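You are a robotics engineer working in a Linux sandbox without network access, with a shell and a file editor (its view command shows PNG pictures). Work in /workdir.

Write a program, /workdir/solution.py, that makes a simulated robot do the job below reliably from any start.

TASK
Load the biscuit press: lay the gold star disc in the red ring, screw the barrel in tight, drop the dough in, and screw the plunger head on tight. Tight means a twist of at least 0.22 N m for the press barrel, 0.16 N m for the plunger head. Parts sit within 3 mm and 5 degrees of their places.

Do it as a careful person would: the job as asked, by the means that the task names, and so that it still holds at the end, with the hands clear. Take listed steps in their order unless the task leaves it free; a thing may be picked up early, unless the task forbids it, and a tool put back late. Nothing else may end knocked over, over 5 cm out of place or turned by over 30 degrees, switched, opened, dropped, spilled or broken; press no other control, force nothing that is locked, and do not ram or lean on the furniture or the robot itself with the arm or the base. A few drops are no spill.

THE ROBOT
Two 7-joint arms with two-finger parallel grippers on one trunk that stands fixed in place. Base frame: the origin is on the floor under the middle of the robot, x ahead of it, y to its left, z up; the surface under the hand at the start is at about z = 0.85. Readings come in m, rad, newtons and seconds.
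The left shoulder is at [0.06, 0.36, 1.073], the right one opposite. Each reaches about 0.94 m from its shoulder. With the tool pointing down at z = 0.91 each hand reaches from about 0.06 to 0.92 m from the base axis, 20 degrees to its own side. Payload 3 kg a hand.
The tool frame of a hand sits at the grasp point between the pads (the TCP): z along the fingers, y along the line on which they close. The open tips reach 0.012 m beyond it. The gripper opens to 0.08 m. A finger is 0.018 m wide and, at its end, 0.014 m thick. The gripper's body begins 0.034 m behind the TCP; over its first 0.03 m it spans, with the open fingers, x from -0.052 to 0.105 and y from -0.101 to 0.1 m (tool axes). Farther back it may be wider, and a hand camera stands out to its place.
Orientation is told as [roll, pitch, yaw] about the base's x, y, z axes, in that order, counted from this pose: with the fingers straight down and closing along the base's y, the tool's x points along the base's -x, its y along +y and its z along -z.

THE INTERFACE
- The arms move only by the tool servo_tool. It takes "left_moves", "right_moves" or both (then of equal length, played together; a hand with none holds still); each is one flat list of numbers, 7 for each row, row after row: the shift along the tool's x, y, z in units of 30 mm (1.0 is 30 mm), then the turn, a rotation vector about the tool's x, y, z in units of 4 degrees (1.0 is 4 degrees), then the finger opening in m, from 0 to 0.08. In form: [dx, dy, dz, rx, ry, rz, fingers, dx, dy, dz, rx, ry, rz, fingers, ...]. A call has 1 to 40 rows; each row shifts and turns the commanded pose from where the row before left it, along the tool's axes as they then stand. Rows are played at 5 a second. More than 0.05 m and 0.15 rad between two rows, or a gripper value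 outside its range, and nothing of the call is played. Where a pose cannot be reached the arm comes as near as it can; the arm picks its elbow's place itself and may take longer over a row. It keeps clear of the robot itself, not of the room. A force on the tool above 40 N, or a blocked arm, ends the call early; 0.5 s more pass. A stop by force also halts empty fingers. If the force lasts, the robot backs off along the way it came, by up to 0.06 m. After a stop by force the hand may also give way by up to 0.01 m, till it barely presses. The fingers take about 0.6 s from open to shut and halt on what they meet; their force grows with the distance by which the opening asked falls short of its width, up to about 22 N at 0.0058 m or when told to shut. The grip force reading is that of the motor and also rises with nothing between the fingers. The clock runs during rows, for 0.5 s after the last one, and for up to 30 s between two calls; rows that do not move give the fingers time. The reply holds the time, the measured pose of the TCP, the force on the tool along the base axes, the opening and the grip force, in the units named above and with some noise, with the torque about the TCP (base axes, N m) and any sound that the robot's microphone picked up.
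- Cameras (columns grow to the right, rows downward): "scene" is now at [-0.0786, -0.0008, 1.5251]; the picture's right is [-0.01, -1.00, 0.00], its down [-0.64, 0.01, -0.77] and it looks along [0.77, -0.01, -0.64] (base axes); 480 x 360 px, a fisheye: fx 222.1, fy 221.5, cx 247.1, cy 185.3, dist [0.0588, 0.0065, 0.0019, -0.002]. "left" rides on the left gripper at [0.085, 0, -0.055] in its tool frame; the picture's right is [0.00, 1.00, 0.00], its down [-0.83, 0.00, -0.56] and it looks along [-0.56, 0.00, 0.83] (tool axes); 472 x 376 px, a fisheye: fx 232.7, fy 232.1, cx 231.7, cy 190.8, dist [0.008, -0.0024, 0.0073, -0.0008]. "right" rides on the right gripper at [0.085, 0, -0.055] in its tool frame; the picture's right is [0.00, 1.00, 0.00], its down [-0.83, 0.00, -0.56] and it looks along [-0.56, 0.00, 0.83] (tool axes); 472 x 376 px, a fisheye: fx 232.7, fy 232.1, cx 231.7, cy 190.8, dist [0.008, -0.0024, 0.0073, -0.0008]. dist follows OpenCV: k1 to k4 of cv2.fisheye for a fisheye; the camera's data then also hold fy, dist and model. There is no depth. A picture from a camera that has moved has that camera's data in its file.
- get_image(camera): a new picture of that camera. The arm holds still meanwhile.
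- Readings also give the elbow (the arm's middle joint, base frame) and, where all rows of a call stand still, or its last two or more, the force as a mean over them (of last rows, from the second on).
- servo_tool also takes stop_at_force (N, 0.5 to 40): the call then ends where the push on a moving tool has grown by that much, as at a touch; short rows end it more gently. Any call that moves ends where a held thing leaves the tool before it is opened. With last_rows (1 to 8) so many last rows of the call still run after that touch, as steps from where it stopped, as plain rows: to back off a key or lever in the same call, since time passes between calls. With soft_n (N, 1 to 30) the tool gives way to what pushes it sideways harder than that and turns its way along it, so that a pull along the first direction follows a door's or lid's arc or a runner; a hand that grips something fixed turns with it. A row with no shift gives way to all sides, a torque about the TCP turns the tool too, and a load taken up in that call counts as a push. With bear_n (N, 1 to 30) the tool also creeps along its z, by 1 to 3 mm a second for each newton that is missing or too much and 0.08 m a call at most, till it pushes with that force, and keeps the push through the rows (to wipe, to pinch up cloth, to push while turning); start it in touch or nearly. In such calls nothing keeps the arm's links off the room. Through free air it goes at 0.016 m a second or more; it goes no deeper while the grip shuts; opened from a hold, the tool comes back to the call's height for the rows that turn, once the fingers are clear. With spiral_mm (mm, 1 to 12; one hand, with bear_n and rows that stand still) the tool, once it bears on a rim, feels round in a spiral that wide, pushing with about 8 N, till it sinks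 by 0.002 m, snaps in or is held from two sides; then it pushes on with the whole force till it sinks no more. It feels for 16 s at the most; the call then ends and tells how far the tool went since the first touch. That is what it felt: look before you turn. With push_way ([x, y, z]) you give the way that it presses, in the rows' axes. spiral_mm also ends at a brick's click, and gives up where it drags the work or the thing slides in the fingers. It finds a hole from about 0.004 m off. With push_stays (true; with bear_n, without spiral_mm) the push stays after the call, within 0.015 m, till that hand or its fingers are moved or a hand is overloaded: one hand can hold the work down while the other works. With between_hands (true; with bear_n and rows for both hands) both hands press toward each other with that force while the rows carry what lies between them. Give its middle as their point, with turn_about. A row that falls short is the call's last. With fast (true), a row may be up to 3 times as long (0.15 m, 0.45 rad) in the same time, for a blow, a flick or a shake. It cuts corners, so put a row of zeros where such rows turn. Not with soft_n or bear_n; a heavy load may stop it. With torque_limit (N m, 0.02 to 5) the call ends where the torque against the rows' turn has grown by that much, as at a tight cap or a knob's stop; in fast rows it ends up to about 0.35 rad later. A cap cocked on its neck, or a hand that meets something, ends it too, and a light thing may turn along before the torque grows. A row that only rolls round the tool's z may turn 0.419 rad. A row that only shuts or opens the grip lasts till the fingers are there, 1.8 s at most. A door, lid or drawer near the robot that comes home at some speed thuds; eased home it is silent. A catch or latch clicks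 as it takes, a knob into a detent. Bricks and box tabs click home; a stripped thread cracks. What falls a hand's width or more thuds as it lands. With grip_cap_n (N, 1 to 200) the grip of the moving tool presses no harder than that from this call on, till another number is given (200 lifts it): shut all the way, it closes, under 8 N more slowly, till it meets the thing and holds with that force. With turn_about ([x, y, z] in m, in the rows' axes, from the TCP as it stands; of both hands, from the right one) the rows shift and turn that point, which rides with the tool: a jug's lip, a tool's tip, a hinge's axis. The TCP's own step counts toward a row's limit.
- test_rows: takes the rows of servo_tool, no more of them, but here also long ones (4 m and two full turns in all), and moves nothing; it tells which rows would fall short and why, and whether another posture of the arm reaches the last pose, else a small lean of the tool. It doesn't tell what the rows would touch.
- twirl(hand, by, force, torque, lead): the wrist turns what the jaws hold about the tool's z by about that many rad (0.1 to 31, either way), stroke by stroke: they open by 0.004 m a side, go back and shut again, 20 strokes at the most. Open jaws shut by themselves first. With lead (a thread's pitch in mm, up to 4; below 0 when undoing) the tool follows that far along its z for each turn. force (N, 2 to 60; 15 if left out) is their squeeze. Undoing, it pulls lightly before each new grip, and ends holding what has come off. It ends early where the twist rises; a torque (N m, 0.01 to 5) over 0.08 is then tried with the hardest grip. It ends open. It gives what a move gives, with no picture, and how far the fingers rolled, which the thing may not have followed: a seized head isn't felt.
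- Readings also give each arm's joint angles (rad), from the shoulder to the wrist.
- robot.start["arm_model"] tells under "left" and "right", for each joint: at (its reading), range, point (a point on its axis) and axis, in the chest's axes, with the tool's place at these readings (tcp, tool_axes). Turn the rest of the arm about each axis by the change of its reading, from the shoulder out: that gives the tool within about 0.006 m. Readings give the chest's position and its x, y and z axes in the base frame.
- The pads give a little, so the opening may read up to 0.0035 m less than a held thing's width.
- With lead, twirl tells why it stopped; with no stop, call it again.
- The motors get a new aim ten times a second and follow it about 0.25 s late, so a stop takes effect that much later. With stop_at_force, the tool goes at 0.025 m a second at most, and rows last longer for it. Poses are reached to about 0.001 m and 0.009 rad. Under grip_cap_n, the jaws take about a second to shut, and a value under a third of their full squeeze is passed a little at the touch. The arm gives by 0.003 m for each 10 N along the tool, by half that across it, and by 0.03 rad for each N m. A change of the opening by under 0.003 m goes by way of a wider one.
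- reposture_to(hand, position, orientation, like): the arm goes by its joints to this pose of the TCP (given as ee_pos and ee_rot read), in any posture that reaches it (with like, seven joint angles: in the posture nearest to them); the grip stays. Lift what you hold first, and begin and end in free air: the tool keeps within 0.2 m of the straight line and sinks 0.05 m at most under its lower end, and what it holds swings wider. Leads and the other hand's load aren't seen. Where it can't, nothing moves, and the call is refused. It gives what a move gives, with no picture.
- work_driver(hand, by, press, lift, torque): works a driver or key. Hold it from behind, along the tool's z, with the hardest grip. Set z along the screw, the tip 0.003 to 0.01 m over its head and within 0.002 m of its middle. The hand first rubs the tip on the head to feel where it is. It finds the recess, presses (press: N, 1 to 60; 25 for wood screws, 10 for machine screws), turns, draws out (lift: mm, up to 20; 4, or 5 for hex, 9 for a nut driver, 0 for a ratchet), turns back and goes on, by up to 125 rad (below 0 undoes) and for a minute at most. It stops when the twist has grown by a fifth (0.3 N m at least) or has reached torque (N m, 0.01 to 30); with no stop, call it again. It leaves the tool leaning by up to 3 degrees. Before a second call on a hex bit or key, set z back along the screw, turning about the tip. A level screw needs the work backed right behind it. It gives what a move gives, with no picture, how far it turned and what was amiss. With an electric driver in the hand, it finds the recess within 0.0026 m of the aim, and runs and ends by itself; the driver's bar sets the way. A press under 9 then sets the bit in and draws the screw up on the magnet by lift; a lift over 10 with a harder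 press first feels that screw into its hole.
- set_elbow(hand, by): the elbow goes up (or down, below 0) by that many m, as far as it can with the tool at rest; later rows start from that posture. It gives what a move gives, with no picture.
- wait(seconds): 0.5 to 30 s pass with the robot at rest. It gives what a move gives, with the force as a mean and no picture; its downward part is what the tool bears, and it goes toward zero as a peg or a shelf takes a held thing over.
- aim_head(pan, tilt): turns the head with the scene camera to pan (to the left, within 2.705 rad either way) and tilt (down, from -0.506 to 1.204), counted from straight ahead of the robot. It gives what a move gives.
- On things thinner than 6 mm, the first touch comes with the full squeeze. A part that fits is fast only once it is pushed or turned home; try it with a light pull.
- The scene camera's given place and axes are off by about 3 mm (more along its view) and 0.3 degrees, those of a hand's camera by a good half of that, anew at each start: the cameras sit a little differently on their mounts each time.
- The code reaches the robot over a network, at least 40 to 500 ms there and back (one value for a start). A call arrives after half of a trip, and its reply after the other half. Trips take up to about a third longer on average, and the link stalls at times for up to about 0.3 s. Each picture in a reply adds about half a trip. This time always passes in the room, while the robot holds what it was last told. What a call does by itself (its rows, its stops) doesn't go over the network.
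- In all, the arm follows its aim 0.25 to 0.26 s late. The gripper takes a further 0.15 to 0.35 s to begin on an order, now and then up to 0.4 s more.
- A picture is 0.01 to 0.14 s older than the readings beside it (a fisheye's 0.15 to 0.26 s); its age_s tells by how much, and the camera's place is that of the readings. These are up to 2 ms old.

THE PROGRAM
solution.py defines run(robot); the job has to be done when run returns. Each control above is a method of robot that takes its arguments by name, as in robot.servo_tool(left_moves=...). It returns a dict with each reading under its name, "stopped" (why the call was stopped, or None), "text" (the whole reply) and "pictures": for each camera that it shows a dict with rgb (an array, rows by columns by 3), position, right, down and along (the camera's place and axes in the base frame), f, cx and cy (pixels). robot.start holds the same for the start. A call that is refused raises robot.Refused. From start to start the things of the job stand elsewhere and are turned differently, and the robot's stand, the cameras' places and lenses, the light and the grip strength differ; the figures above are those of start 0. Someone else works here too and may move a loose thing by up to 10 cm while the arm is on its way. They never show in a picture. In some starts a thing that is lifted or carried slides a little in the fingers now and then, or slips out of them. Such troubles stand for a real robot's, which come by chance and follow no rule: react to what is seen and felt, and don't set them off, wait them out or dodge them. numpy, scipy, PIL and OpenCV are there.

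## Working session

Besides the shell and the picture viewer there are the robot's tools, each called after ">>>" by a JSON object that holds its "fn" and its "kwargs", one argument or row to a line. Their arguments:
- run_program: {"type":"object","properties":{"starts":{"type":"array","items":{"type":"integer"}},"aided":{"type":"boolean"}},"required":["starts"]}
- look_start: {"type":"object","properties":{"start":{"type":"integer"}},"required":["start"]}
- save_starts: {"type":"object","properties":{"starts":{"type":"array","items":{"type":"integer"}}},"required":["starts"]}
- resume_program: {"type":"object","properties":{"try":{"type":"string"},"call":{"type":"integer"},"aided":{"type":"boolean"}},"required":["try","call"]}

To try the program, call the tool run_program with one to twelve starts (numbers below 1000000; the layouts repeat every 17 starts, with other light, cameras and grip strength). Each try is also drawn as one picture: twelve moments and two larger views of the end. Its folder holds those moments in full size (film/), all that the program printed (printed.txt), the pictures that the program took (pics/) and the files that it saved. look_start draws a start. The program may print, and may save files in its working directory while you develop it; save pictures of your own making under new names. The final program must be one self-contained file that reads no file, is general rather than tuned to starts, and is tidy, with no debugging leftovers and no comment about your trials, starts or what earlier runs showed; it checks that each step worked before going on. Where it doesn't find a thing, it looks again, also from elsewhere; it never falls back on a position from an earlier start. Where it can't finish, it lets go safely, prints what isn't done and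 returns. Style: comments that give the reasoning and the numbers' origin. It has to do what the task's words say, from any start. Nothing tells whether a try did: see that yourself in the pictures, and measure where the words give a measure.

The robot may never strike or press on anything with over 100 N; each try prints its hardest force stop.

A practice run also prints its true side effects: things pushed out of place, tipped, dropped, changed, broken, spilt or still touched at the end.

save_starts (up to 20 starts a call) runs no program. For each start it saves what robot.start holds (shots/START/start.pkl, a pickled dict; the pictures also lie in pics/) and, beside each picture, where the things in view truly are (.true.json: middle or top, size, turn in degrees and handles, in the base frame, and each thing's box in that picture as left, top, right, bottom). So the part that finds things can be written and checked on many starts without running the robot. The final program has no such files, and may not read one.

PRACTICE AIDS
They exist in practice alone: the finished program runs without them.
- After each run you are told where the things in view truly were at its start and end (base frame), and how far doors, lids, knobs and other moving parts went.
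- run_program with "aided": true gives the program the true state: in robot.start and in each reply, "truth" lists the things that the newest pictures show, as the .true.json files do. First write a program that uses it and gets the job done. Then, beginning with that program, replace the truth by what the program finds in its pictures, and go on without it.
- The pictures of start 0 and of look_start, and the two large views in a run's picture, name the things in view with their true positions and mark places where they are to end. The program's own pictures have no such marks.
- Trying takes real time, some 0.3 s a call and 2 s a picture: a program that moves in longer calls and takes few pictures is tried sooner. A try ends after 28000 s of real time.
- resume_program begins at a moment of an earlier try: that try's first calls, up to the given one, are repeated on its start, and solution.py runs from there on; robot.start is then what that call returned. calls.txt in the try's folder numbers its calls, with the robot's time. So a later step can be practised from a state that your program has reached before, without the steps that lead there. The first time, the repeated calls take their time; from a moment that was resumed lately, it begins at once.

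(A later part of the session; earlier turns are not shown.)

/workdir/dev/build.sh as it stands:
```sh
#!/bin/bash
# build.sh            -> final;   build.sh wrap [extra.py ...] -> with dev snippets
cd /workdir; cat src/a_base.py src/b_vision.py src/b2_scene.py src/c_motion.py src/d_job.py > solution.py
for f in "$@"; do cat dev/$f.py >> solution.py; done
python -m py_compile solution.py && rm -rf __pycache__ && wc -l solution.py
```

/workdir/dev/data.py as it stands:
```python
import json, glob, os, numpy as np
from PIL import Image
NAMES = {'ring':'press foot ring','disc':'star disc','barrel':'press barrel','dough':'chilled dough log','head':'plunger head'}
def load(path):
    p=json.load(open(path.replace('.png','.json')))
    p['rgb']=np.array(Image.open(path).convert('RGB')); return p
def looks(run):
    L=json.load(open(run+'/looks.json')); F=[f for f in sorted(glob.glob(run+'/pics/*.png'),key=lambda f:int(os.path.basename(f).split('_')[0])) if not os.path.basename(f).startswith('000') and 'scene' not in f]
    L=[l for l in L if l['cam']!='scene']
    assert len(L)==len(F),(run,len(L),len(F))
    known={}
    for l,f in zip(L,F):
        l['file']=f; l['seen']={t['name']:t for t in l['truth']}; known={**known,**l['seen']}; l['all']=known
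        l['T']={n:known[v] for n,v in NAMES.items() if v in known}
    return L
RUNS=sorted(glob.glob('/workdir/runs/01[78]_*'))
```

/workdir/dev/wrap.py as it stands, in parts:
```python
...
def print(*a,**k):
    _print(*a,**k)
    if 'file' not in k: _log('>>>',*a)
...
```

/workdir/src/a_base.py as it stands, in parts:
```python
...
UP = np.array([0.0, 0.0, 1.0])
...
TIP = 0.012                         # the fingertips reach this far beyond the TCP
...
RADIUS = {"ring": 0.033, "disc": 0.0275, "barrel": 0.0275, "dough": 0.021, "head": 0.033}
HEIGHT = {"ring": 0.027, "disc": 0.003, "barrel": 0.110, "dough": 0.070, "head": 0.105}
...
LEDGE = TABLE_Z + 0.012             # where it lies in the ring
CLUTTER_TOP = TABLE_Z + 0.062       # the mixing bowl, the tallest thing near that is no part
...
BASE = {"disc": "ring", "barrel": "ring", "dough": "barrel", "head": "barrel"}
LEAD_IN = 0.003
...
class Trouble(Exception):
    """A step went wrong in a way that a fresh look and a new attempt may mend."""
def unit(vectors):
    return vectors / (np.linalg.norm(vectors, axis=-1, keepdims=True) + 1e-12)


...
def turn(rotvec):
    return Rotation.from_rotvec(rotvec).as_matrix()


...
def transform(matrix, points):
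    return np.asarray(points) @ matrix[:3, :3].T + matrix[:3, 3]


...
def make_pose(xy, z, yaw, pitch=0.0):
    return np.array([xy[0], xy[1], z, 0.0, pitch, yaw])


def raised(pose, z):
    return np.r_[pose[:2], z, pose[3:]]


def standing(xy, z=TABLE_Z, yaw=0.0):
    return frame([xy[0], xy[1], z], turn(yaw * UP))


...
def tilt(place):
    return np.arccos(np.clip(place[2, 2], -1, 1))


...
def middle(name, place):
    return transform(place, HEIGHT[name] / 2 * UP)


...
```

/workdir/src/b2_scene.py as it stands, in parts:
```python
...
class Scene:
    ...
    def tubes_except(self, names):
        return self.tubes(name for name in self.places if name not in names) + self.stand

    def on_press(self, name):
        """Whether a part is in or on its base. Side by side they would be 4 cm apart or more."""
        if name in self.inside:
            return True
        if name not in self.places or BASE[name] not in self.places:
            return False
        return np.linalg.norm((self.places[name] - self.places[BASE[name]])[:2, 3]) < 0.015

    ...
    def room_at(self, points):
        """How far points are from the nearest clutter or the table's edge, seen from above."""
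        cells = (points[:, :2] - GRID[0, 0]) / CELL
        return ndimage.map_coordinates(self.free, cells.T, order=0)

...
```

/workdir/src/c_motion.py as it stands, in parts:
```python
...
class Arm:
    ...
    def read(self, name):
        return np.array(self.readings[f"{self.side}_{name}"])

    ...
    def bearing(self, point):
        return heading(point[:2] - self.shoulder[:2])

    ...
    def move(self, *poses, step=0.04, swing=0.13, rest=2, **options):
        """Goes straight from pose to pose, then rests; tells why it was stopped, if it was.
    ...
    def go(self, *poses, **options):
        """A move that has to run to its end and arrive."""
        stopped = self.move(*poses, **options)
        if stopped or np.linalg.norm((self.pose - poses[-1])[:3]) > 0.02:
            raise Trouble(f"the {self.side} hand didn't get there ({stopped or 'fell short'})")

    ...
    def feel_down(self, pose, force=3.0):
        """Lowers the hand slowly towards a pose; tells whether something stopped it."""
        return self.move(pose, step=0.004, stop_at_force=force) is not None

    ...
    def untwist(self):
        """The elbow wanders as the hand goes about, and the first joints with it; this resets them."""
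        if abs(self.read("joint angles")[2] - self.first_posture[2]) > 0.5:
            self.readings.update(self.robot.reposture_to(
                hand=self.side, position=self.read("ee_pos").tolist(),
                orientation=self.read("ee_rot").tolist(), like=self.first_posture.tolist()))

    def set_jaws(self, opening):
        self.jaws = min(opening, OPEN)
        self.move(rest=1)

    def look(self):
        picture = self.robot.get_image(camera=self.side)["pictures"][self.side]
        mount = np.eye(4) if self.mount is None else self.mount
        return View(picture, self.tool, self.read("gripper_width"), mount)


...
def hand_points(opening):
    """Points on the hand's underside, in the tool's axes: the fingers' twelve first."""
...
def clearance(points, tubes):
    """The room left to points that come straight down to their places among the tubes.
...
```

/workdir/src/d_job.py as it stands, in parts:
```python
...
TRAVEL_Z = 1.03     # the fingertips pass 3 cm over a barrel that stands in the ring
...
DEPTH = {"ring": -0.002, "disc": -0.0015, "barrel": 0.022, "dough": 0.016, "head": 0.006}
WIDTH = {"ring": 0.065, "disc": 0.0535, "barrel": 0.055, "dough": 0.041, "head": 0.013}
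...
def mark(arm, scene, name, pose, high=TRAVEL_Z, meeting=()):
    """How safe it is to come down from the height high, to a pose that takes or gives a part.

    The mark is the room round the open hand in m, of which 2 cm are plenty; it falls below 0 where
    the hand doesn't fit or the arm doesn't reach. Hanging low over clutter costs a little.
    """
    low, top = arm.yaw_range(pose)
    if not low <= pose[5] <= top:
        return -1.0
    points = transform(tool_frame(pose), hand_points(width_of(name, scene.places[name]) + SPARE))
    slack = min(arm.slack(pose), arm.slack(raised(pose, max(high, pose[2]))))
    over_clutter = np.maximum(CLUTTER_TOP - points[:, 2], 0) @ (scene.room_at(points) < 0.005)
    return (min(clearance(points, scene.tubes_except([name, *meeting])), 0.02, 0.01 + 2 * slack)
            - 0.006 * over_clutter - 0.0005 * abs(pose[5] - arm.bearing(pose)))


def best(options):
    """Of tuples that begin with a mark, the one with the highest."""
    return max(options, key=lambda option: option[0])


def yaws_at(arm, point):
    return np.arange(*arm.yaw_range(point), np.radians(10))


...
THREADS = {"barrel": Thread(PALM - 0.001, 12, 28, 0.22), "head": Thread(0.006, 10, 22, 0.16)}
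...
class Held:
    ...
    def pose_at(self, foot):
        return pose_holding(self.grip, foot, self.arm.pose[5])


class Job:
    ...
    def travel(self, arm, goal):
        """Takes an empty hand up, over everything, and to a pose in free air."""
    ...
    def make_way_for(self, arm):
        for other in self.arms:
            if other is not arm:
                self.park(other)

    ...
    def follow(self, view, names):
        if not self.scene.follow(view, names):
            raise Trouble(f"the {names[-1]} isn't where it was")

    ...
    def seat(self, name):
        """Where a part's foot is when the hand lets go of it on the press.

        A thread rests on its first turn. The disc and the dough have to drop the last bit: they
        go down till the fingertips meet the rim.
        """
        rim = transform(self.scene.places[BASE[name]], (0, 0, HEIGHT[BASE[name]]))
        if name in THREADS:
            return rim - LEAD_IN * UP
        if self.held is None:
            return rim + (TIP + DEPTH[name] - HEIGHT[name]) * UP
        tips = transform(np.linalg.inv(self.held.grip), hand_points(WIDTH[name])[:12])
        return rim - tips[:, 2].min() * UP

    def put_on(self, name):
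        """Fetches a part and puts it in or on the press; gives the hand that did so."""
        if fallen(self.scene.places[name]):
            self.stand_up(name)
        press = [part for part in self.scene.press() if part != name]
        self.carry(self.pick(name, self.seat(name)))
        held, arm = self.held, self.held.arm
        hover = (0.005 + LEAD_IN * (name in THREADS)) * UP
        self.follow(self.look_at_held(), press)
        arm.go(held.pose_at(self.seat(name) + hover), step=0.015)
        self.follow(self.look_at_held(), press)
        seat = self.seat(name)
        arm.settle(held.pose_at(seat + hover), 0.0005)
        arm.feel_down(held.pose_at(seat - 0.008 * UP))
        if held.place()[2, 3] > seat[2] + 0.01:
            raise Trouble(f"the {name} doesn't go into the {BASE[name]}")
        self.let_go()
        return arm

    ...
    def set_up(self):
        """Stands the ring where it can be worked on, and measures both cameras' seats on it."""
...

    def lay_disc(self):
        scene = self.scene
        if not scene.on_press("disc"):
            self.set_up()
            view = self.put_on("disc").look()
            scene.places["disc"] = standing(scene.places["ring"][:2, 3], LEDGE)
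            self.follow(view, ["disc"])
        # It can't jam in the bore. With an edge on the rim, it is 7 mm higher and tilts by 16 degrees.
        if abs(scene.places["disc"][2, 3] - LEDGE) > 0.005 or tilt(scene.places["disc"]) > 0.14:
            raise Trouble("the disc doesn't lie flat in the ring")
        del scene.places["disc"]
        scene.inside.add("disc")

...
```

```bash
cd /workdir && cat src/b2_scene.py; ls dev runs; cat dev/wrap.py dev/inject.py dev/x_nudge.py
```

```text
# ---------------------------------------------------------------------------------------------
# What is known of the table

class Scene:
    """Where the parts are, as far as the pictures have told."""

    def __init__(self):
        self.places = {}        # the parts that are in the open
        self.inside = set()     # the disc and the dough, once they are in the press
        self.stand = []         # the disc stand with the other two discs, as tubes
        self.free = None

    def tubes(self, names):
        return [tube for name in names for tube in tubes_at(SHAPES[name], self.places[name])]

    def tubes_except(self, names):
        return self.tubes(name for name in self.places if name not in names) + self.stand

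    def on_press(self, name):
        """Whether a part is in or on its base. Side by side they would be 4 cm apart or more."""
        if name in self.inside:
            return True
        if name not in self.places or BASE[name] not in self.places:
            return False
        return np.linalg.norm((self.places[name] - self.places[BASE[name]])[:2, 3]) < 0.015

    def press(self):
        return ["ring"] + [name for name in HOME if self.on_press(name)]

    def line_up(self, name, xy, foot, turned=0.0):
        """Notes where a part on the press now is, and with it the parts under it."""
        self.places[name] = standing(xy, foot, heading(self.places[name][:, 0]) + turned)
        if name != "ring":
            self.line_up(BASE[name], xy, HOME.get(BASE[name], TABLE_Z))

    def follow(self, view, names):
        """Brings the place of parts that stand together up to date; tells if they are there.

        What stands on the table can only have slid; anything else may be higher, lower or aslant.
        """
        place = self.places[names[0]]
        loose = abs(place[2, 3] - TABLE_Z) > 1e-6 or names == ["disc"]
        spread = [0.005, 0.005, 0.003 * loose, 0.03 * loose, 0.03 * loose,
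                  0.1 * ("head" in names or fallen(place))]
        found = fit([view], self.tubes(names), self.tubes_except(names), frame(place[:3, 3]), spread)
        # A fallen barrel shows no light rim, and its sides mirror the table.
        if found.support < (0.3 if fallen(place) else 0.45) or found.in_sight < 0.1:
            return False
        for name in names:
            self.places[name] = found.shift @ self.places[name]
        return True

    def gone(self, view):
        """The tall parts and the ring that should be in plain sight, and aren't."""
        missing = []
        for name in set(self.places) - {"disc"}:
            found = fit([view], self.tubes([name]), self.tubes_except([name]), self.places[name],
                        [0.003, 0.003, 0, 0, 0, 0])
            if found.in_sight > 0.5 and found.support < 0.3:
                missing.append(name)
        return missing

    def star_is_covered(self, view):
        """From straight above, the star's hole shows the grey table, unless dough lies on it."""
        across = np.linspace(-0.002, 0.002, 5)
        hole = np.array([[(x, y, 0) for x in across] for y in across]) + self.places["barrel"][:3, 3]
        return np.median(sample(view.hue, view.project(hole))[..., 1]) > 0.25

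    def room_at(self, points):
        """How far points are from the nearest clutter or the table's edge, seen from above."""
        cells = (points[:, :2] - GRID[0, 0]) / CELL
        return ndimage.map_coordinates(self.free, cells.T, order=0)

    def best_guess(self, views, name, guesses):
        """The guess that the edges bear out best, as its merit (1 at best) and the fitted place."""
        merits = [(0.0, None)]
        for score, place in guesses:
            if name != "disc" and any(np.linalg.norm((other - place)[:2, 3]) < 0.03
                                      for other in self.places.values()):
                continue
            aslant = 0.05 * (name == "disc" or fallen(place))
            spread = [0.006, 0.006, 0.004, aslant, aslant, 0.2 * (name == "head" or fallen(place))]
            found = fit(views, tubes_at(SHAPES[name], place), self.tubes(self.places),
                        frame(middle(name, place)), spread)
            merits.append((score * found.support, found.shift @ place))
        return max(merits, key=lambda pair: pair[0])

    def search(self, views, name, feet):
        """Notes where a part stands at about one of these heights, or else where it lies.

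        A part's merit is mostly above 0.5, and that of anything else under 0.22.
        """
        merit, place = self.best_guess(views, name, standing_guesses(views, name, feet))
        if merit < 0.5 and name in LYING:
            merit, place = max((merit, place), self.best_guess(views, name, fallen_guesses(views, name)),
                               key=lambda pair: pair[0])
        if merit < 0.25:
            return
        if abs(place[2, 3] - TABLE_Z) < 0.004 and name != "disc":
            place[2, 3] = TABLE_Z
        if name == "barrel" and fallen(place) and upside_down(views, place):
            place = place @ frame(HEIGHT[name] * UP, np.diag([1, -1, -1]))
        self.places[name] = place

    def survey(self, views):
        """Finds all parts afresh, from the top of the press down; gives those that are missing."""
        places = self.places = {}

        def lifted(name):
            return name in places and not fallen(places[name]) and places[name][2, 3] > HOME[name] - 0.004

        self.search(views, "head", [TABLE_Z, HOME["head"] + 0.005])
        if lifted("head"):
            places["barrel"] = standing(places["head"][:2, 3], HOME["barrel"])
        else:
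            self.search(views, "barrel", [TABLE_Z, HOME["barrel"] + 0.005])
        if lifted("barrel"):
            places["ring"] = standing(places["barrel"][:2, 3])
            self.inside.add("disc")
        else:
            self.inside.clear()
            self.search(views, "ring", [TABLE_Z])
            self.search(views, "disc", [POST_TOP, LEDGE, TABLE_Z])
        if "dough" not in self.inside:
            self.search(views, "dough", [TABLE_Z])
        if "disc" in places and abs(places["disc"][2, 3] - POST_TOP) < 0.005 and not self.on_press("disc"):
            post = places["disc"][:3, 3]
            yaw = bar_heading(views, "wood", post - 0.01 * UP, np.arange(0.03, 0.1, 0.005),
                              np.arange(-0.028, 0.03, 0.008))
            self.stand = tubes_at(STAND, standing(post, TABLE_Z, yaw))
        self.free = free_table(views, self.tubes(set(places) - {"disc"}))
        return [name for name in SHAPES if name not in places and name not in self.inside]
dev:
aided_quick.py
aided_stats.py
build.sh
cam.py
data.py
e1.py
e2.py
e3.py
e4.py
e5.py
e6.py
geom.py
inject.py
kin.py
lib0.py
mk.sh
mont.py
mounts.pkl
scenes.pkl
t_cover.py
t_detect.py
t_fit.py
t_lying.py
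t_model.py
t_plan.py
t_tmp.py
vis.py
wrap.py
x_drop.py
x_nudge.py
x_reach.py
x_torque.py

runs:
002_start0
003_start0
004_start0
005_start0
006_start0
007_start0
008_start0
009_start0
010_start0
011_start0
012_start0
013_start0
014_start0
015_start0
016_start1
016_start2
017_start3
017_start4
017_start5
017_start6
017_start7
017_start8
018_start10
018_start11
018_start12
018_start13
018_start14
018_start15
018_start16
018_start19
018_start2
018_start9
019_start0
020_start0
021_start14
021_start4
021_start7
022_start0
022_start10
022_start11
022_start5
023_start20
023_start22
023_start25
023_start27
024_start0
025_start25
025_start27
025_start28
025_start29
025_start30
025_start33
026_start34
026_start35
026_start36
026_start37
026_start38
026_start39
026_start40
026_start41
027_start42
027_start43
027_start44
027_start45
027_start46
027_start47
028_start44
029_start44
030_start44


# ======== dev wrapper: logging only (never part of the final program) ========
import json as _json, time as _time, sys as _sys
_NAMES = {'ring':'press foot ring','disc':'star disc','barrel':'press barrel','dough':'chilled dough log','head':'plunger head'}
_LOG=open('log.txt','w'); _LOOKS=[]; _S={'truth':{},'t':0,'n':0,'fit':None}
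np.set_printoptions(suppress=True, precision=4, linewidth=200)
def _log(*a): print('%3d %6.1f'%(_S['n'],_S['t']),*a,file=_LOG,flush=True)
_print=print
def print(*a,**k):
    _print(*a,**k)
    if 'file' not in k: _log('>>>',*a)
class _Proxy:
    def __init__(s,r): s.r=r; s.start=r.start; s.Refused=r.Refused; s.note(r.start)
    def note(s,rep):
        for t in rep.get('truth',[]): _S['truth'][t['name']]=t
        _S['t']=rep.get('time_s',_S['t'])
        if rep.get('stopped') and 'torque' not in rep['stopped'] and 'grew' not in rep['stopped']: _log('   STOP',rep['stopped'][:150])
        skip = ('stops so far','time_s','left_','right_','chest','head pan','left joints','right joints','truth')
        for l in rep['text'].split('\n'):
            if l.strip() and not l.startswith(skip) and 'as much as was asked' not in l and 'age_s' not in l and 'taken' not in l: _log('      |',l[:170])
        return rep
    def __getattr__(s,k):
        def f(**kw):
            _S['n']+=1
            t0=_time.time()
            try: return s.note(getattr(s.r,k)(**kw))
            finally: w=_S.setdefault('wall',{}).setdefault(k,[0,0]); w[0]+=1; w[1]+=round(_time.time()-t0,2)
        return f
def _err(name,place):
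    t=_S['truth'].get(_NAMES[name])
    if not t: return ''
    return 'err %s tilt %.1f/%s'%(np.round((transform(place,(0,0,HEIGHT[name]/2))-t['centre'])*1000,1),np.degrees(tilt(place)),t['tilt'])
_fit=fit
def fit(*a,**k):
    _S['fit']=f=_fit(*a,**k); return f
def _wrap(cls,name,after):
    old=getattr(cls,name)
    def new(self,*a,**k):
        r=None
        try:
            r=old(self,*a,**k); return r
        finally: after(self,r,*a,**k)
    setattr(cls,name,new)
def _sup(): f=_S['fit']; return 'sup %.2f sight %.2f'%(f.support,f.in_sight) if f else ''
_wrap(Arm,'look',lambda s,r:_LOOKS.append({'n':_S['n'],'cam':s.side,'t':_S['t'],'truth':list(_S['truth'].values()),'w':float(s.read('gripper_width')),'pose':s.pose.tolist(),'mount':None if s.mount is None else s.mount.tolist(),'tag':_sys._getframe(2).f_code.co_name}))
_wrap(Scene,'follow',lambda s,r,v,names,**k:_log('follow',_sys._getframe(3).f_code.co_name,'+'.join(names),r,_sup(),_err(names[-1],s.places[names[-1]])))
_wrap(Scene,'survey',lambda s,r,v:_log('survey',r,s.inside,'; '.join('%s %s %s'%(n,np.round(p[:3,3],3),_err(n,p)) for n,p in s.places.items())))
_wrap(Job,'calibrate',lambda s,r,a:_log('calibrate',a.side,_sup(),_err('ring',s.scene.places['ring']),'' if a.mount is None else np.round(a.mount[:3,3]*1000,1)))
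_wrap(Job,'look_at_held',lambda s,r:_log('held',s.held.name,_sup(),_err(s.held.name,s.held.place()),'foot in tool',np.round(s.held.grip[:3,3]*1000,1)))
_wrap(Job,'take',lambda s,r,a,n,*k:s.held and _log('TOOK',n,a.side,a.pose,'w',a.read('gripper_width'),'F',a.read('finger_force'),'q',a.read('joint angles')))
_wrap(Scene,'star_is_covered',lambda s,r,v:_log('star covered',r,np.median(sample(v.hue,v.project(s.places['barrel'][None,None,:3,3]))[...,1])))
_wrap(Scene,'best_guess',lambda s,r,v,n,g:_log('   guess',n,g.__name__,'%.2f'%r[0]))
_wrap(Job,'pick',lambda s,r,n,f:r is not None and _log('PICKED',n,_sup(),_err(n,s.held.place()),np.round(s.held.grip[:3,3]*1000,1),np.round(s.held.seen[:3,3]*1000,1)))
_wrap(Arm,'feel_down',lambda s,r,*a,**k:_log('feel_down',r,s.pose[:3],'foot',None if not _S['job'].held else _S['job'].held.place()[:3,3]))
_wrap(Job,'__init__',lambda s,r,robot:_S.update(job=s))
_wrap(Arm,'twist',lambda arm,r,angle,press,**k:_log('twist %.2f %d'%(angle,press),k,r,arm.pose[:3],'q7',arm.read('joint angles')[6],'F',arm.read('ft_force'),'T',arm.read('wrist_torque')[2]))
_wrap(Arm,'untwist',lambda s,r:_log('parked',s.side,s.read('joint angles'),s.pose))
_wrap(Job,'let_go',lambda s,r:_log('let go'))
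def _rel():
    t=_S['truth']
    y=[t.get(_NAMES[n],{}).get('yaw',0) or 0 for n in ('ring','barrel','head')]; return 'rel b-r %d h-b %d'%((y[1]-y[0])%360,(y[2]-y[1])%360)
_wrap(Job,'screw_on',lambda s,r,n:_log('SCREWED',n,_rel()))
_wrap(Job,'grasp',lambda s,r,a,n,*k:n in HOME and s.scene.on_press(n) and _log('   before stroke',_rel()))
_run=run
def run(robot):
    try: _run(_Proxy(robot))
    finally:
        _json.dump(_LOOKS,open('looks.json','w')); _log('end, cpu',_time.process_time(),_S.get('wall'))

# ======== dev: fault injection - the jaws open for a moment somewhere along a carry ========
_INJ={'rng':None,'armed':None,'count':{}}
_P={'ring':0,'disc':0,'barrel':0.25,'dough':1,'head':1}
_carry=Job.carry
def _carry2(self,goal):
    if _INJ['rng'] is None: _INJ['rng']=np.random.default_rng(int(1e6*abs(self.scene.stand[0].start[:2].sum())))
    n=self.held.name
    if _INJ['count'].get(n,0)<1 and _INJ['rng'].random()<_P[n]: _INJ['armed']=n
    _INJ['count'][n]=_INJ['count'].get(n,0)+1
    _carry(self,goal)
Job.carry=_carry2
_ga=_Proxy.__getattr__
def _ga2(s,k):
    f=_ga(s,k)
    def g(**kw):
        n=_INJ['armed']
        if n and k=='servo_tool':
            _INJ['armed']=None; key=[x for x in kw if x.endswith('_moves')][0]; rows=np.array(kw[key]).reshape(-1,7)
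            i=int(_INJ['rng'].integers(min(5,len(rows)-8),max(2,len(rows)-7))); rows=np.vstack([rows]+[rows[-1:]*0]*min(3,40-len(rows))); rows[i:i+4,6]=min(0.08,WIDTH[n]+0.012); kw[key]=rows.ravel().tolist()
            rep=f(**kw); s.note(s.r.wait(seconds=3)); _S['n']+=2; r2=s.note(s.r.get_image(camera='scene')); t=_S['truth'][_NAMES[n]]
            print('INJECTED',n,'row',i,'of',len(rows),'from',np.round(_S['job'].held.taken_at[:2],3),'->',t['centre'],'tilt',t['tilt'],'' if any(x['name']==t['name'] for x in r2['truth']) else '(not in scene view)')
            return rep
        return f(**kw)
    return g
_Proxy.__getattr__=_ga2

MODE='pinch'
def run(robot):
    rb=_Proxy(robot); rd=dict(rb.servo_tool(left_moves=[0,0,0,0,0,0,0.067]))
    arm=Arm(rb,'left',rd); arm.jaws=.067
    def state(tag):
        arm.look(); t=_S['truth']; d,r=t['star disc'],t['press foot ring']; _print(tag,'disc',d['centre'],d['tilt'],'ring',r['centre'],r['tilt']); return np.array(d['centre']),np.array(r['centre']),d['tilt']
    d,r,t=state('before')
    for k in range(3):
        high=heading(d-r); yaw=arm.pose[5]+wrap(high+np.pi/2-arm.pose[5],np.pi)
        if MODE=='sweep':
            arm.set_jaws(OPEN); p=make_pose(r,.877+TIP+.0015,yaw); arm.go(raised(p,.92)); arm.settle(p,.001); arm.set_jaws(.04); arm.go(raised(p,.94))
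        if MODE=='press':
            arm.set_jaws(0); p=make_pose(r[:2]+.018*unit((d-r)[:2]),.872+TIP,yaw+np.pi/2*(yaw<0)-np.pi/2*(yaw>0)); arm.go(raised(p,.91)); arm.settle(raised(p,.905),.001); _print(arm.feel_down(p,4),arm.pose); arm.go(raised(p,.94)); arm.jaws=OPEN; arm.move(rest=2)
        if MODE=='pinch':
            side=np.sign(np.array([-np.sin(yaw),np.cos(yaw)])@(d-r)[:2])
            arm.set_jaws(OPEN); p=make_pose(r,.877+TIP-.001,yaw); p[3]=side*.12; arm.go(raised(p,.92)); arm.settle(p,.001); arm.set_jaws(.056); _print(arm.read('gripper_width')); arm.set_jaws(OPEN); arm.go(raised(p,.94))
        d,r,t=state('after')
        if t<3: break
```

```bash
cd /workdir && cat runs/027_start46/printed.txt runs/027_start47/printed.txt; grep -n "survey\|>>>\|TOOK\|feel_down" runs/027_start46/log.txt | cut -c1-260 | head -60; cat dev/vis.py dev/t_cover.py dev/t_plan.py
```

```text
Done: lay the star disc in the ring.
INJECTED barrel row 5 of 21 from [ 0.733 -0.011] -> [0.688, 0.037, 0.905] tilt 0 
Looking again, because the barrel has slipped out.
Done: lay the star disc in the ring.
Done: screw the barrel in tight.
INJECTED dough row 9 of 20 from [0.738 0.084] -> [0.704, 0.1, 0.871] tilt 90 
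Looking again, because the dough has slipped out.
Looking again, because the fingers met something on their way down to the dough.
Looking again, because the fingers met something on their way down to the dough.
Done: drop the dough in.
INJECTED head row 10 of 26 from [ 0.724 -0.131] -> [0.653, -0.01, 0.902] tilt 0 
Looking again, because the head has slipped out.
Done: screw the plunger head on tight.
Done: lay the star disc in the ring.
Done: screw the barrel in tight.
INJECTED dough row 6 of 19 from [ 0.66  -0.012] -> [0.66, -0.051, 0.885] tilt 0 
Looking again, because the dough has slipped out.
Done: drop the dough in.
INJECTED head row 11 of 23 from [0.693 0.093] -> [0.737, -0.042, 0.871] tilt 108 
Looking again, because the head has slipped out.
Looking again, because the fingers met something on their way down to the head.
Looking again, because the fingers met something on their way down to the head.
Looking again, because the fingers met something on their way down to the head.
Done: screw the plunger head on tight.
8: 10   14.6 survey [] set() head [ 0.725 -0.133  0.85 ] err [-1.2 -0.9  0.5] tilt 0.0/0; barrel [ 0.732 -0.011  0.85 ] err [-1.6 -1.1  0. ] tilt 0.0/0; ring [0.531 0.196 0.85 ] err [ 0.  -0.9  0.5] tilt 0.0/0; disc [0.621 0.223 0.872] err [-0.8 -0.6  0.9] til
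20: 35   81.2 survey [] set() head [ 0.726 -0.133  0.85 ] err [-0.1 -1.4  0.5] tilt 0.0/0; barrel [ 0.734 -0.011  0.85 ] err [-0.3 -1.2  0. ] tilt 0.0/0; ring [0.532 0.197 0.85 ] err [ 0.6 -0.4  0.5] tilt 0.0/0; disc [0.622 0.224 0.872] err [0.3 0.2 0.1] tilt 
24: 43  109.3 feel_down False [0.6227 0.2228 0.8754] foot None
25: 44  111.0 TOOK disc left [ 0.6227  0.2229  0.8753 -0.002   0.     -0.918 ] w 0.0534 F 33.7 q [-0.229  0.419  0.471  2.107 -0.295  0.679 -0.48 ]
32: 54  121.8 feel_down True [0.5318 0.1961 0.8895] foot [0.532  0.1964 0.8856]
35: 57  124.5 >>> Done: lay the star disc in the ring.
39: 65  140.5 feel_down False [ 0.7329 -0.0114  0.939 ] foot None
40: 67  143.2 TOOK barrel right [ 0.7327 -0.0112  0.9382  0.002  -0.007   0.423 ] w 0.0552 F 34.1 q [ 0.278  0.833  0.307  1.194 -0.246  1.145  0.168]
42: 71  152.2 >>> INJECTED barrel row 5 of 21 from [ 0.733 -0.011] -> [0.688, 0.037, 0.905] tilt 0 
45: 71  152.2 >>> Looking again, because the barrel has slipped out.
53: 82  170.1 survey [] set() head [ 0.726 -0.133  0.85 ] err [-0.3 -1.3  0.5] tilt 0.0/0; barrel [0.688 0.037 0.85 ] err [-0.2 -0.2  0. ] tilt 0.0/0; ring [0.531 0.196 0.85 ] err [ 0.4 -0.6  0.5] tilt 0.0/0; disc [0.531 0.197 0.861] err [ 0.8  0.2 -0.6] tilt 
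54: 82  170.1 >>> Done: lay the star disc in the ring.
58: 89  199.1 feel_down False [0.6887 0.0378 0.9382] foot None
59: 90  200.3 TOOK barrel left [ 0.6888  0.0378  0.9382  0.     -0.002   0.065 ] w 0.0549 F 34.4 q [ 0.052  0.693  0.539  1.51  -0.389  1.045  0.75 ]
66:100  212.4 feel_down True [0.5325 0.1962 0.962 ] foot [0.5321 0.1967 0.8732]
69:108  227.3 feel_down False [0.5303 0.1968 0.9519] foot None
73:121  259.8 feel_down False [0.5328 0.1948 0.9477] foot None
77:132  288.8 feel_down False [0.5325 0.1939 0.9473] foot None
81:145  321.2 feel_down False [0.5322 0.1926 0.9444] foot None
85:158  347.9 feel_down False [0.5323 0.1909 0.9435] foot None
91:176  379.5 feel_down False [0.5356 0.1899 0.9425] foot None
101:193  398.8 >>> Done: screw the barrel in tight.
104:200  411.1 feel_down False [0.7376 0.0844 0.9057] foot None
105:201  412.8 TOOK dough left [ 0.7377  0.0844  0.9057  0.      0.     -0.368 ] w 0.0409 F 34.2 q [-2.244 -0.897  2.412  1.361  0.62   1.114 -0.284]
107:205  421.4 >>> INJECTED dough row 9 of 20 from [0.738 0.084] -> [0.704, 0.1, 0.871] tilt 90 
109:205  421.4 >>> Looking again, because the dough has slipped out.
115:216  439.6 survey [] {'disc'} head [ 0.726 -0.133  0.85 ] err [-0.3 -1.2  0.5] tilt 0.0/0; barrel [0.544 0.188 0.865] err [0.2 0.2 0.3] tilt 0.0/0; ring [0.544 0.188 0.85 ] err [0.2 0.2 0.5] tilt 0.0/0; dough [0.669 0.1   0.872] err [-0.3 -1.   0.6] tilt 9
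119:223  465.0 feel_down False [0.7239 0.101  0.8722] foot None
120:225  467.7 TOOK dough left [ 0.7238  0.0998  0.8708  0.      0.024  -0.028 ] w 0.0412 F 33.9 q [ 0.182  0.764  0.243  1.477 -0.195  0.949  0.449]
122:228  476.9 feel_down True [0.6902 0.0218 0.872 ] foot [0.7142 0.0721 0.8747]
127:238  491.0 feel_down True [0.6915 0.0238 0.8815] foot None
128:238  491.0 >>> Looking again, because the fingers met something on their way down to the dough.
134:248  506.2 survey [] {'disc'} head [ 0.725 -0.134  0.85 ] err [-0.8 -0.5  0.5] tilt 0.0/0; barrel [0.544 0.188 0.865] err [ 0.1 -0.1  0.2] tilt 0.0/0; ring [0.544 0.188 0.85 ] err [ 0.1 -0.1  0.5] tilt 0.0/0; dough [0.681 0.008 0.873] err [-0.8 -1.1  0.6] 
138:255  532.1 feel_down False [0.6926 0.0329 0.8741] foot None
139:257  535.1 TOOK dough left [ 0.6941  0.0311  0.8719 -0.001  -0.049  -2.023 ] w 0.0407 F 34.2 q [ 0.274  0.754  0.246  1.499 -0.15   0.908 -1.475]
141:260  546.5 feel_down True [0.7048 0.0489 0.8726] foot [0.7156 0.0704 0.8714]
147:270  563.0 feel_down True [0.6924 0.0196 0.8801] foot None
148:270  563.0 >>> Looking again, because the fingers met something on their way down to the dough.
154:280  577.1 survey [] {'disc'} head [ 0.725 -0.133  0.85 ] err [-0.6 -0.4  0.5] tilt 0.0/0; barrel [0.544 0.188 0.865] err [0.  0.5 0.4] tilt 0.0/0; ring [0.544 0.188 0.85 ] err [0.  0.5 0.5] tilt 0.0/0; dough [0.684 0.006 0.872] err [-0.2 -0.9 -0.4] tilt 9
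157:286  600.3 feel_down False [0.6901 0.0187 0.8738] foot None
158:287  602.1 TOOK dough right [0.6899 0.0187 0.8739 0.002  0.024  1.103 ] w 0.0409 F 34.1 q [ 0.218  0.878  0.459  1.332 -0.417  1.049 -0.356]
160:290  610.2 feel_down True [ 0.5999 -0.2434  0.874 ] foot [ 0.5865 -0.2464  0.8729]
164:299  623.6 feel_down False [ 0.6401 -0.2352  0.8745] foot None
165:300  625.3 TOOK dough right [ 0.6401 -0.2352  0.8744 -0.004   0.785   0.209 ] w 0.0409 F 33.6 q [ 0.026  0.946  0.293  1.152 -0.183  1.861  0.112]
167:303  634.2 feel_down True [ 0.6395 -0.2352  0.9034] foot [ 0.6409 -0.2344  0.8489]
174:316  654.3 survey [] {'disc'} head [ 0.725 -0.133  0.85 ] err [-0.6 -0.6  0.5] tilt 0.0/0; barrel [0.544 0.188 0.865] err [ 0.   0.3 -0.1] tilt 0.0/0; ring [0.544 0.188 0.85 ] err [0.  0.3 0.5] tilt 0.0/0; dough [ 0.643 -0.234  0.85 ] err [-1.2 -1.2  0. ] 
177:322  672.7 feel_down False [ 0.642  -0.2331  0.9056] foot None
178:324  675.4 TOOK dough right [ 0.644  -0.2333  0.9038  0.007   0.004   0.152 ] w 0.041 F 34.1 q [ 0.026  0.372  0.192  2.033 -0.094  0.747  0.122]
185:332  687.4 feel_down True [0.5421 0.1851 0.9881] foot [0.5419 0.1869 0.9341]
189:336  694.5 >>> Done: drop the dough in.
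192:342  708.8 feel_down False [ 0.7234 -0.1318  0.9479] foot None
193:344  711.0 TOOK head right [ 0.7245 -0.1308  0.9488  0.002   0.002  -0.648 ] w 0.0136 F 33.8 q [ 0.211  0.599  0.15   1.532 -0.098  1.016  1.033]
196:348  720.8 >>> INJECTED head row 10 of 26 from [ 0.724 -0.131] -> [0.653, -0.01, 0.902] tilt 0 
199:348  720.8 >>> Looking again, because the head has slipped out.
204:359  738.4 survey [] {'dough', 'disc'} head [ 0.653 -0.011  0.85 ] err [ 0.4 -0.9  0.5] tilt 0.0/0; barrel [0.545 0.188 0.865] err [ 0.2 -0.2 -0.1] tilt 0.0/0; ring [0.545 0.188 0.85 ] err [ 0.2 -0.2  0.5] tilt 0.0/0
207:365  754.3 feel_down False [ 0.6527 -0.0107  0.9473] foot None
208:366  755.5 TOOK head right [ 0.6527 -0.0106  0.9472 -0.004  -0.002  -0.084 ] w 0.0134 F 34.3 q [ 0.234  0.578  0.363  1.609 -0.237  0.998  0.756]
215:376  767.7 feel_down True [0.5449 0.187  1.0696] foot [0.5443 0.1879 0.9727]
219:383  781.8 feel_down False [0.544  0.1865 1.0723] foot None
223:393  805.9 feel_down False [0.5432 0.1837 1.069 ] foot None
import sys; sys.path.insert(0,'/workdir/dev')
import glob as _g
exec(''.join(open(f).read() for f in ['/workdir/src/'+n+'.py' for n in ('a_base','b_vision','b2_scene','c_motion','d_job')] if _g.glob(f)))
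from data import *
np.set_printoptions(suppress=True,precision=2,linewidth=200)
def view(l,mount=np.eye(4)): return View(load(l['file']),tool_frame(np.array(l['pose'])),l['w'],mount)
def tplace(l,n):
    t=l['T'][n]; return standing(t['centre'][:2],(t['foot_top_z'][0]+t['foot_top_z'][1]-HEIGHT[n])/2,np.radians(t['yaw']))
def overlay(v,tubes,screens,reach=0.003,size=400,pad=12):
    P,o,w,_,g,_=measure(v,tubes,screens,reach); uv=v.project(P)
    if not len(P): return np.zeros((size,size,3),np.uint8)
    c=(uv.max(0)+uv.min(0))/2; h=(uv.max(0)-uv.min(0)).max()/2+pad; s=size/(2*h)
    M=np.array([[s,0,size/2-s*c[0]],[0,s,size/2-s*c[1]]])
    im=cv2.warpAffine((np.clip(v.rgb/2.2,0,1)**0.7*255).astype(np.uint8),M,(size,size),flags=cv2.INTER_CUBIC)
    e=v.project(P+g/(g*g).sum(1)[:,None]*o[:,None])
    for a,b,ww in zip(uv,e,w):
        cv2.circle(im,tuple(int(x) for x in M@np.r_[a,1]),1,(0,255,0),-1)
        if ww>0.1: cv2.circle(im,tuple(int(x) for x in M@np.r_[b,1]),1,(0,120,255),-1)
    return im
def sheet(ims,c,path='/tmp/m.png'):
    ims=list(ims)+[ims[0]*0]*(-len(ims)%c)
    Image.fromarray(np.vstack([np.hstack(ims[i:i+c]) for i in range(0,len(ims),c)])).save(path)
import pickle
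ST=pickle.load(open('/workdir/shots/0/start.pkl','rb')); ARMS=[Arm(None,h,ST) for h in HANDS]
def mview(l): return view(l,np.eye(4) if l['mount'] is None else np.array(l['mount']))
def surveys(run):
    """groups of 4 consecutive survey looks"""
    L=looks('/workdir/runs/'+run); S=[l for l in L if l['tag']=='survey']; return [S[i:i+4] for i in range(0,len(S)-3,4)]
def unpack(t):
    sc=Scene(); sc.places=dict(t[0]); sc.stand=[Tube(*x) for x in t[1]]; sc.free=t[2]; sc.inside=set(t[3]) if len(t)>3 else set(); return sc
from vis import *
import time
S=[pickle.loads(s) for s in pickle.load(open('scenes.pkl','rb'))]
rng=np.random.default_rng(int(sys.argv[1])); res={}
for k,t in enumerate(S):
    if k%2!=int(sys.argv[1])%2: continue
    for name in sys.argv[2].split(','):
      for rep in range(int(sys.argv[3])):
        sc=unpack(t); spot=work_spot(ARMS,sc)
        if spot is not None: sc.places['ring']=standing(spot)
        xy=sc.places['ring'][:2,3]; o=sc.places[name][:2,3].copy()
        if name!='disc': del sc.places['disc']
        if name in('dough','head'): sc.places['barrel']=standing(xy,.865)
        if name=='head': del sc.places['dough']
        others=sc.tubes_except([name])
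        while True:
            c=o+(xy-o)*rng.uniform(0,.8)*(rng.random()<.5)+rng.normal(0,.06 if name!='disc' else .03,2)
            p=lying(name,c,rng.uniform(-np.pi,np.pi)) if name!='disc' else standing(c)
            pts=transform(p,np.outer(np.linspace(0,HEIGHT[name],5),UP)); r={'head':.028}.get(name,RADIUS[name])
            if sc.room_at(pts).min()>r-.005 and min(distance_aside(pts,tb).min() for tb in others)>r: break
        sc.places[name]=p; t0=time.time()
        try:
            if name=='disc': a,q=plan_grasp(ARMS,sc,name,np.r_[xy,.8845]); r='ok %.3f'%mark(a,sc,name,q)
            else:
                a,pl=plan_stand_up(ARMS,sc,name); _,tk,gv=stand_up_poses(a,name,pl); m=min(mark(a,sc,name,tk),mark(a,sc,name,gv))
                if pl is p: r='here %.3f'%m
                else:
                    a2,d,t1,g1=plan_shift(ARMS,sc,name,pl); r='shift %.3f %.3f lean %s d %.3f by %.2f'%(m,mark(a2,sc,name,t1),t1[3:5],d,np.linalg.norm(g1[:2]-t1[:2]))
        except Trouble: r='FAIL'
        near=min((distance_aside(pts,tb).min(),n) for n in sc.places if n!=name for tb in sc.tubes([n]))
        print(k,name,c,'%4d'%np.degrees(heading(p[:,2])),r,'near %.3f %s'%near,'%.0fs'%(time.time()-t0),flush=True)
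from vis import *
import time,pickle
st=pickle.load(open('../shots/0/start.pkl','rb')); arms=[Arm(None,h,st) for h in HANDS]
_bg=Scene.best_guess; M=[]
def bg(s,v,n,g):
    r=_bg(s,v,n,g); M.append('%s%s %.2f'%(n,'~' if 'fallen' in g.__name__ else '',r[0])); return r
Scene.best_guess=bg
ims=[];S=[]
for r in RUNS[int(sys.argv[1]):int(sys.argv[2])]:
    M.clear()
    L=looks(r); V=[view(l) for l in L[:4]]; P={n:tplace(L[3],n) for n in NAMES}; t0=time.time()
    sc=Scene(); miss=sc.survey(V); t1=time.time()-t0
    err=max(np.linalg.norm((sc.places[n]-P[n])[:3,3]) for n in sc.places)
    S.append(pickle.dumps((sc.places,[tuple(t) for t in sc.stand],sc.free)))
    im=(np.clip(np.median([overhead(v,v.rgb,TABLE_Z)[0] for v in V],0)/2,0,1)*255).astype(np.uint8).copy()
    im[sc.free==0,2]=255
    spot=work_spot(arms,sc); out=[]
    def pl(n,foot):
        try:
            a,p=plan_grasp(arms,sc,n,foot); out.append('%s %s %s'%(n,a.side[0],p[3:5] if p[3:5].any() else ''))
        except Trouble as e: out.append(n+' FAIL')
    if spot is not None: pl('ring',np.r_[spot,.85]); sc.places['ring']=standing(spot)
    xy=sc.places['ring'][:2,3]; c=tuple(int(v) for v in ((xy-GRID[0,0])/CELL)[::-1]); cv2.circle(im,c,16,(0,255,0) if spot is None else (255,255,0),1)
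    pl('disc',np.r_[xy,.8845]); del sc.places['disc']
    pl('barrel',np.r_[xy,.874]); sc.places['barrel']=standing(xy,.865)
    pl('dough',np.r_[xy,.933]); del sc.places['dough']
    pl('head',np.r_[xy,.972])
    print(r[-2:],miss,'err %.1f'%(err*1000),'%.0fs %.0fs'%(t1,time.time()-t0-t1),spot,' | '.join(out),M,flush=True)
    ims.append(im[::-1,::-1][40:-10,90:-90])
pickle.dump(S,open('scenes.pkl','wb'))
sheet(ims,4)
```

```bash
cd /workdir && cp -r src /tmp/src_before_ctx5 && python - <<'E'
import re
p='src/d_job.py'; s=open(p).read()
s=s.replace('''    over_clutter = np.maximum(CLUTTER_TOP - points[:, 2], 0) @ (scene.room_at(points) < 0.005)
    return (min(clearance(points, scene.tubes_except([name, *meeting])), 0.02, 0.01 + 2 * slack)
            - 0.006 * over_clutter - 0.0005 * abs(pose[5] - arm.bearing(pose)))
''','''    # The map of the table shows the bowl's foot, and its rim stands out up to 6 cm beyond that.
    hanging, room = np.maximum(CLUTTER_TOP - points[:, 2], 0), scene.room_at(points)
    risk = 0.006 * (hanging * (room < 0.005))[:12].sum() + 0.4 * (hanging * (room < 0.06))[12:].max()
    return (min(clearance(points, scene.tubes_except([name, *meeting])), 0.02 - risk, 0.01 + 2 * slack)
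            - 0.0005 * abs(pose[5] - arm.bearing(pose)))
''')
s=s.replace('''        A thread rests on its first turn. The disc and the dough have to drop the last bit: they
        go down till the fingertips meet the rim.
        """
        rim = transform(self.scene.places[BASE[name]], (0, 0, HEIGHT[BASE[name]]))
        if name in THREADS:
            return rim - LEAD_IN * UP
        if self.held is None:
            return rim + (TIP + DEPTH[name] - HEIGHT[name]) * UP
        tips = transform(np.linalg.inv(self.held.grip), hand_points(WIDTH[name])[:12])
        return rim - tips[:, 2].min() * UP
''','''        A thread rests on its first turn. The disc and the dough have to drop the last bit. The
        fingertips stay 2 mm over the rim, which they would drag aside if they opened on it.
        """
        rim = transform(self.scene.places[BASE[name]], (0, 0, HEIGHT[BASE[name]]))
        if name in THREADS:
            return rim - LEAD_IN * UP
        tips = HEIGHT[name] - DEPTH[name] - TIP
        if self.held:
            tips = transform(np.linalg.inv(self.held.grip), hand_points(WIDTH[name])[:12])[:, 2].min()
        return rim + (0.002 - tips) * UP
''')
s=s.replace('''        arm.feel_down(held.pose_at(seat - 0.008 * UP))
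''','''        arm.feel_down(held.pose_at(seat - 0.008 * (name in THREADS) * UP))
''')
s=s.replace('''    def lay_disc(self):
        scene = self.scene
        if not scene.on_press("disc"):
            self.set_up()
            view = self.put_on("disc").look()
            scene.places["disc"] = standing(scene.places["ring"][:2, 3], LEDGE)
            self.follow(view, ["disc"])
        # It can't jam in the bore. With an edge on the rim, it is 7 mm higher and tilts by 16 degrees.
        if abs(scene.places["disc"][2, 3] - LEDGE) > 0.005 or tilt(scene.places["disc"]) > 0.14:
            raise Trouble("the disc doesn't lie flat in the ring")
        del scene.places["disc"]
''','''    def disc_is_flat(self):
        """It can't jam in the bore. With an edge on the rim, it is 7 mm higher and tilts by 16 degrees."""
        place = self.scene.places["disc"]
        return abs(place[2, 3] - LEDGE) < 0.005 and tilt(place) < 0.14

    def nudge_disc(self):
        """Presses a disc that hangs on the rim level by its high edge, and slides it to the middle."""
        scene = self.scene
        uphill = np.r_[-unit(scene.places["disc"][:2, 2]), 0]
        edge = transform(scene.places["ring"], HEIGHT["ring"] * UP) + RADIUS["ring"] * uphill
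        _, arm, pose = best((mark(arm, scene, "disc", pose, meeting=["ring"]), arm, pose)
                            for arm in self.arms for yaw in yaws_at(arm, edge)
                            for pose in [make_pose(edge, edge[2] + TIP, yaw)])
        self.make_way_for(arm)
        self.travel(arm, raised(pose, TRAVEL_Z))
        self.follow(arm.look(), ["ring"])
        arm.set_jaws(0.0)
        arm.go(raised(pose, pose[2] + 0.02))
        arm.feel_down(pose)
        arm.move(arm.pose - np.r_[0.01 * uphill, 0, 0, 0], step=0.002, bear_n=3)
        self.travel(arm, raised(pose, pose[2] + 0.05))
        return arm

    def lay_disc(self):
        scene = self.scene
        if not scene.on_press("disc") or not self.disc_is_flat():
            if scene.on_press("disc"):
                view = self.nudge_disc().look()
            else:
                self.set_up()
                view = self.put_on("disc").look()
            self.follow(view, ["ring"])
            scene.places["disc"] = standing(scene.places["ring"][:2, 3], LEDGE)
            self.follow(view, ["disc"])
            if not self.disc_is_flat():
                raise Trouble("the disc doesn't lie flat in the ring")
        del scene.places["disc"]
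''')
open(p,'w').write(s)
p='src/c_motion.py'; s=open(p).read()
s=s.replace("self.first_posture[2]) > 0.5","self.first_posture[2]) > 0.3")
open(p,'w').write(s)
E
cat > dev/x_disc.py <<'E'

_lay=Job.lay_disc
def _lay2(self):
    try: _lay(self)
    finally:
        t=_S['truth']; print('disc',t['star disc']['centre'],t['star disc']['tilt'],'ring',t['press foot ring']['centre'])
Job.lay_disc=_lay2
_sl=Job.steps_left
Job.steps_left=lambda s:[x for x in _sl(s) if 'disc' in x[0]]
PATIENCE=3
E
dev/build.sh wrap x_disc
```

```text
1553 solution.py
```

>>> {"fn": "resume_program", "kwargs": {
  "try": "027_start44",
  "call": 55,
  "aided": true
}}

```text
start 44: the program ran to its end; ended at 198 s after 12 calls; force stops 0; side effects: none; picture: runs/031_start44/film.png
truly, at the start (base frame, m): press foot ring middle [0.675, 0.015, 0.863], turned -119.0 degrees; star disc middle [0.602, 0.219, 0.873], turned -90.0 degrees; chilled dough log middle [0.499, 0.109, 0.885], turned 39.0 degrees; press barrel middle [0.69, -0.108, 0.905], turned 137.0 degrees; plunger head middle [0.552, -0.214, 0.902], turned 153.0 degrees; ribbon disc middle [0.602, 0.147, 0.873], turned -90.0 degrees; disc stand middle [0.602, 0.219, 0.861], turned -90.0 degrees; flower disc middle [0.602, 0.291, 0.873], turned -90.0 degrees; dough dish middle [0.518, -0.035, 0.857], turned -90.0 degrees; pastry brush middle [0.82, -0.35, 0.855], turned -78.0 degrees
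truly, at the end (base frame, m): press foot ring middle [0.68, 0.02, 0.863], turned -119.0 degrees; star disc middle [0.676, 0.018, 0.872], turned -57.0 degrees; chilled dough log middle [0.499, 0.109, 0.885], turned 39.0 degrees; press barrel middle [0.69, -0.108, 0.905], turned 137.0 degrees; plunger head middle [0.552, -0.214, 0.902], turned 153.0 degrees; flower disc middle [0.602, 0.291, 0.873], turned -90.0 degrees; disc stand middle [0.602, 0.219, 0.861], turned -90.0 degrees; ribbon disc middle [0.602, 0.147, 0.873], turned -90.0 degrees
disc [0.676, 0.018, 0.872] 24 ring [0.68, 0.02, 0.863]
Done: lay the star disc in the ring.
```

```bash
cd /workdir && cut -c1-420 runs/031_start44/log.txt; cat runs/031_start44/calls.txt | tail -15 | cut -c1-200
```

```text
  7  174.1 parked left [-0.145 -0.532  0.035  2.339  0.019  1.335 -0.12 ] [ 0.4498  0.3998  1.1708 -0.002   0.     -0.002 ]
 11  179.7    guess head standing_guesses 0.71
 11  179.7    guess barrel standing_guesses 0.58
 11  179.7    guess ring standing_guesses 0.66
 11  179.7    guess disc standing_guesses 0.43
 11  179.7    guess dough standing_guesses 0.48
 11  179.7    guess dough fallen_guesses 0.26
 11  179.7 survey [] set() head [ 0.549 -0.214  0.85 ] err [-2.6  0.1  0.5] tilt 0.0/0; barrel [ 0.689 -0.108  0.85 ] err [-1.4  0.2  0. ] tilt 0.0/0; ring [0.677 0.021 0.85 ] err [-3.4  0.5  0.5] tilt 0.0/0; disc [0.673 0.017 0.859] err [ -3.2  -1.  -11.9] tilt 0.5/24; dough [0.497 0.11  0.85 ] err [-1.9  0.7  0. ] tilt 0.0/0
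 11  179.7 >>> disc [0.676, 0.018, 0.872] 24 ring [0.68, 0.02, 0.863]
 11  179.7 >>> Done: lay the star disc in the ring.
 12  198.1 parked right [-0.093 -0.524 -0.007  2.327 -0.003  1.34  -0.098] [ 0.452  -0.3999  1.1729  0.      0.001   0.    ]
 12  198.1 end, cpu 17.034745512 {'servo_tool': [7, 24.89], 'get_image': [4, 6.82], 'reposture_to': [1, 1.92]}
53 164.0 s servo_tool
54 165.6 s servo_tool
55 163.3 s get_image
56 164.9 s servo_tool
57 167.5 s servo_tool
58 167.8 s get_image
59 170.1 s servo_tool
60 170.4 s get_image
61 172.7 s servo_tool
62 174.1 s reposture_to
63 177.1 s servo_tool
64 177.4 s get_image
65 179.7 s servo_tool
66 180.0 s get_image
67 198.1 s servo_tool
```

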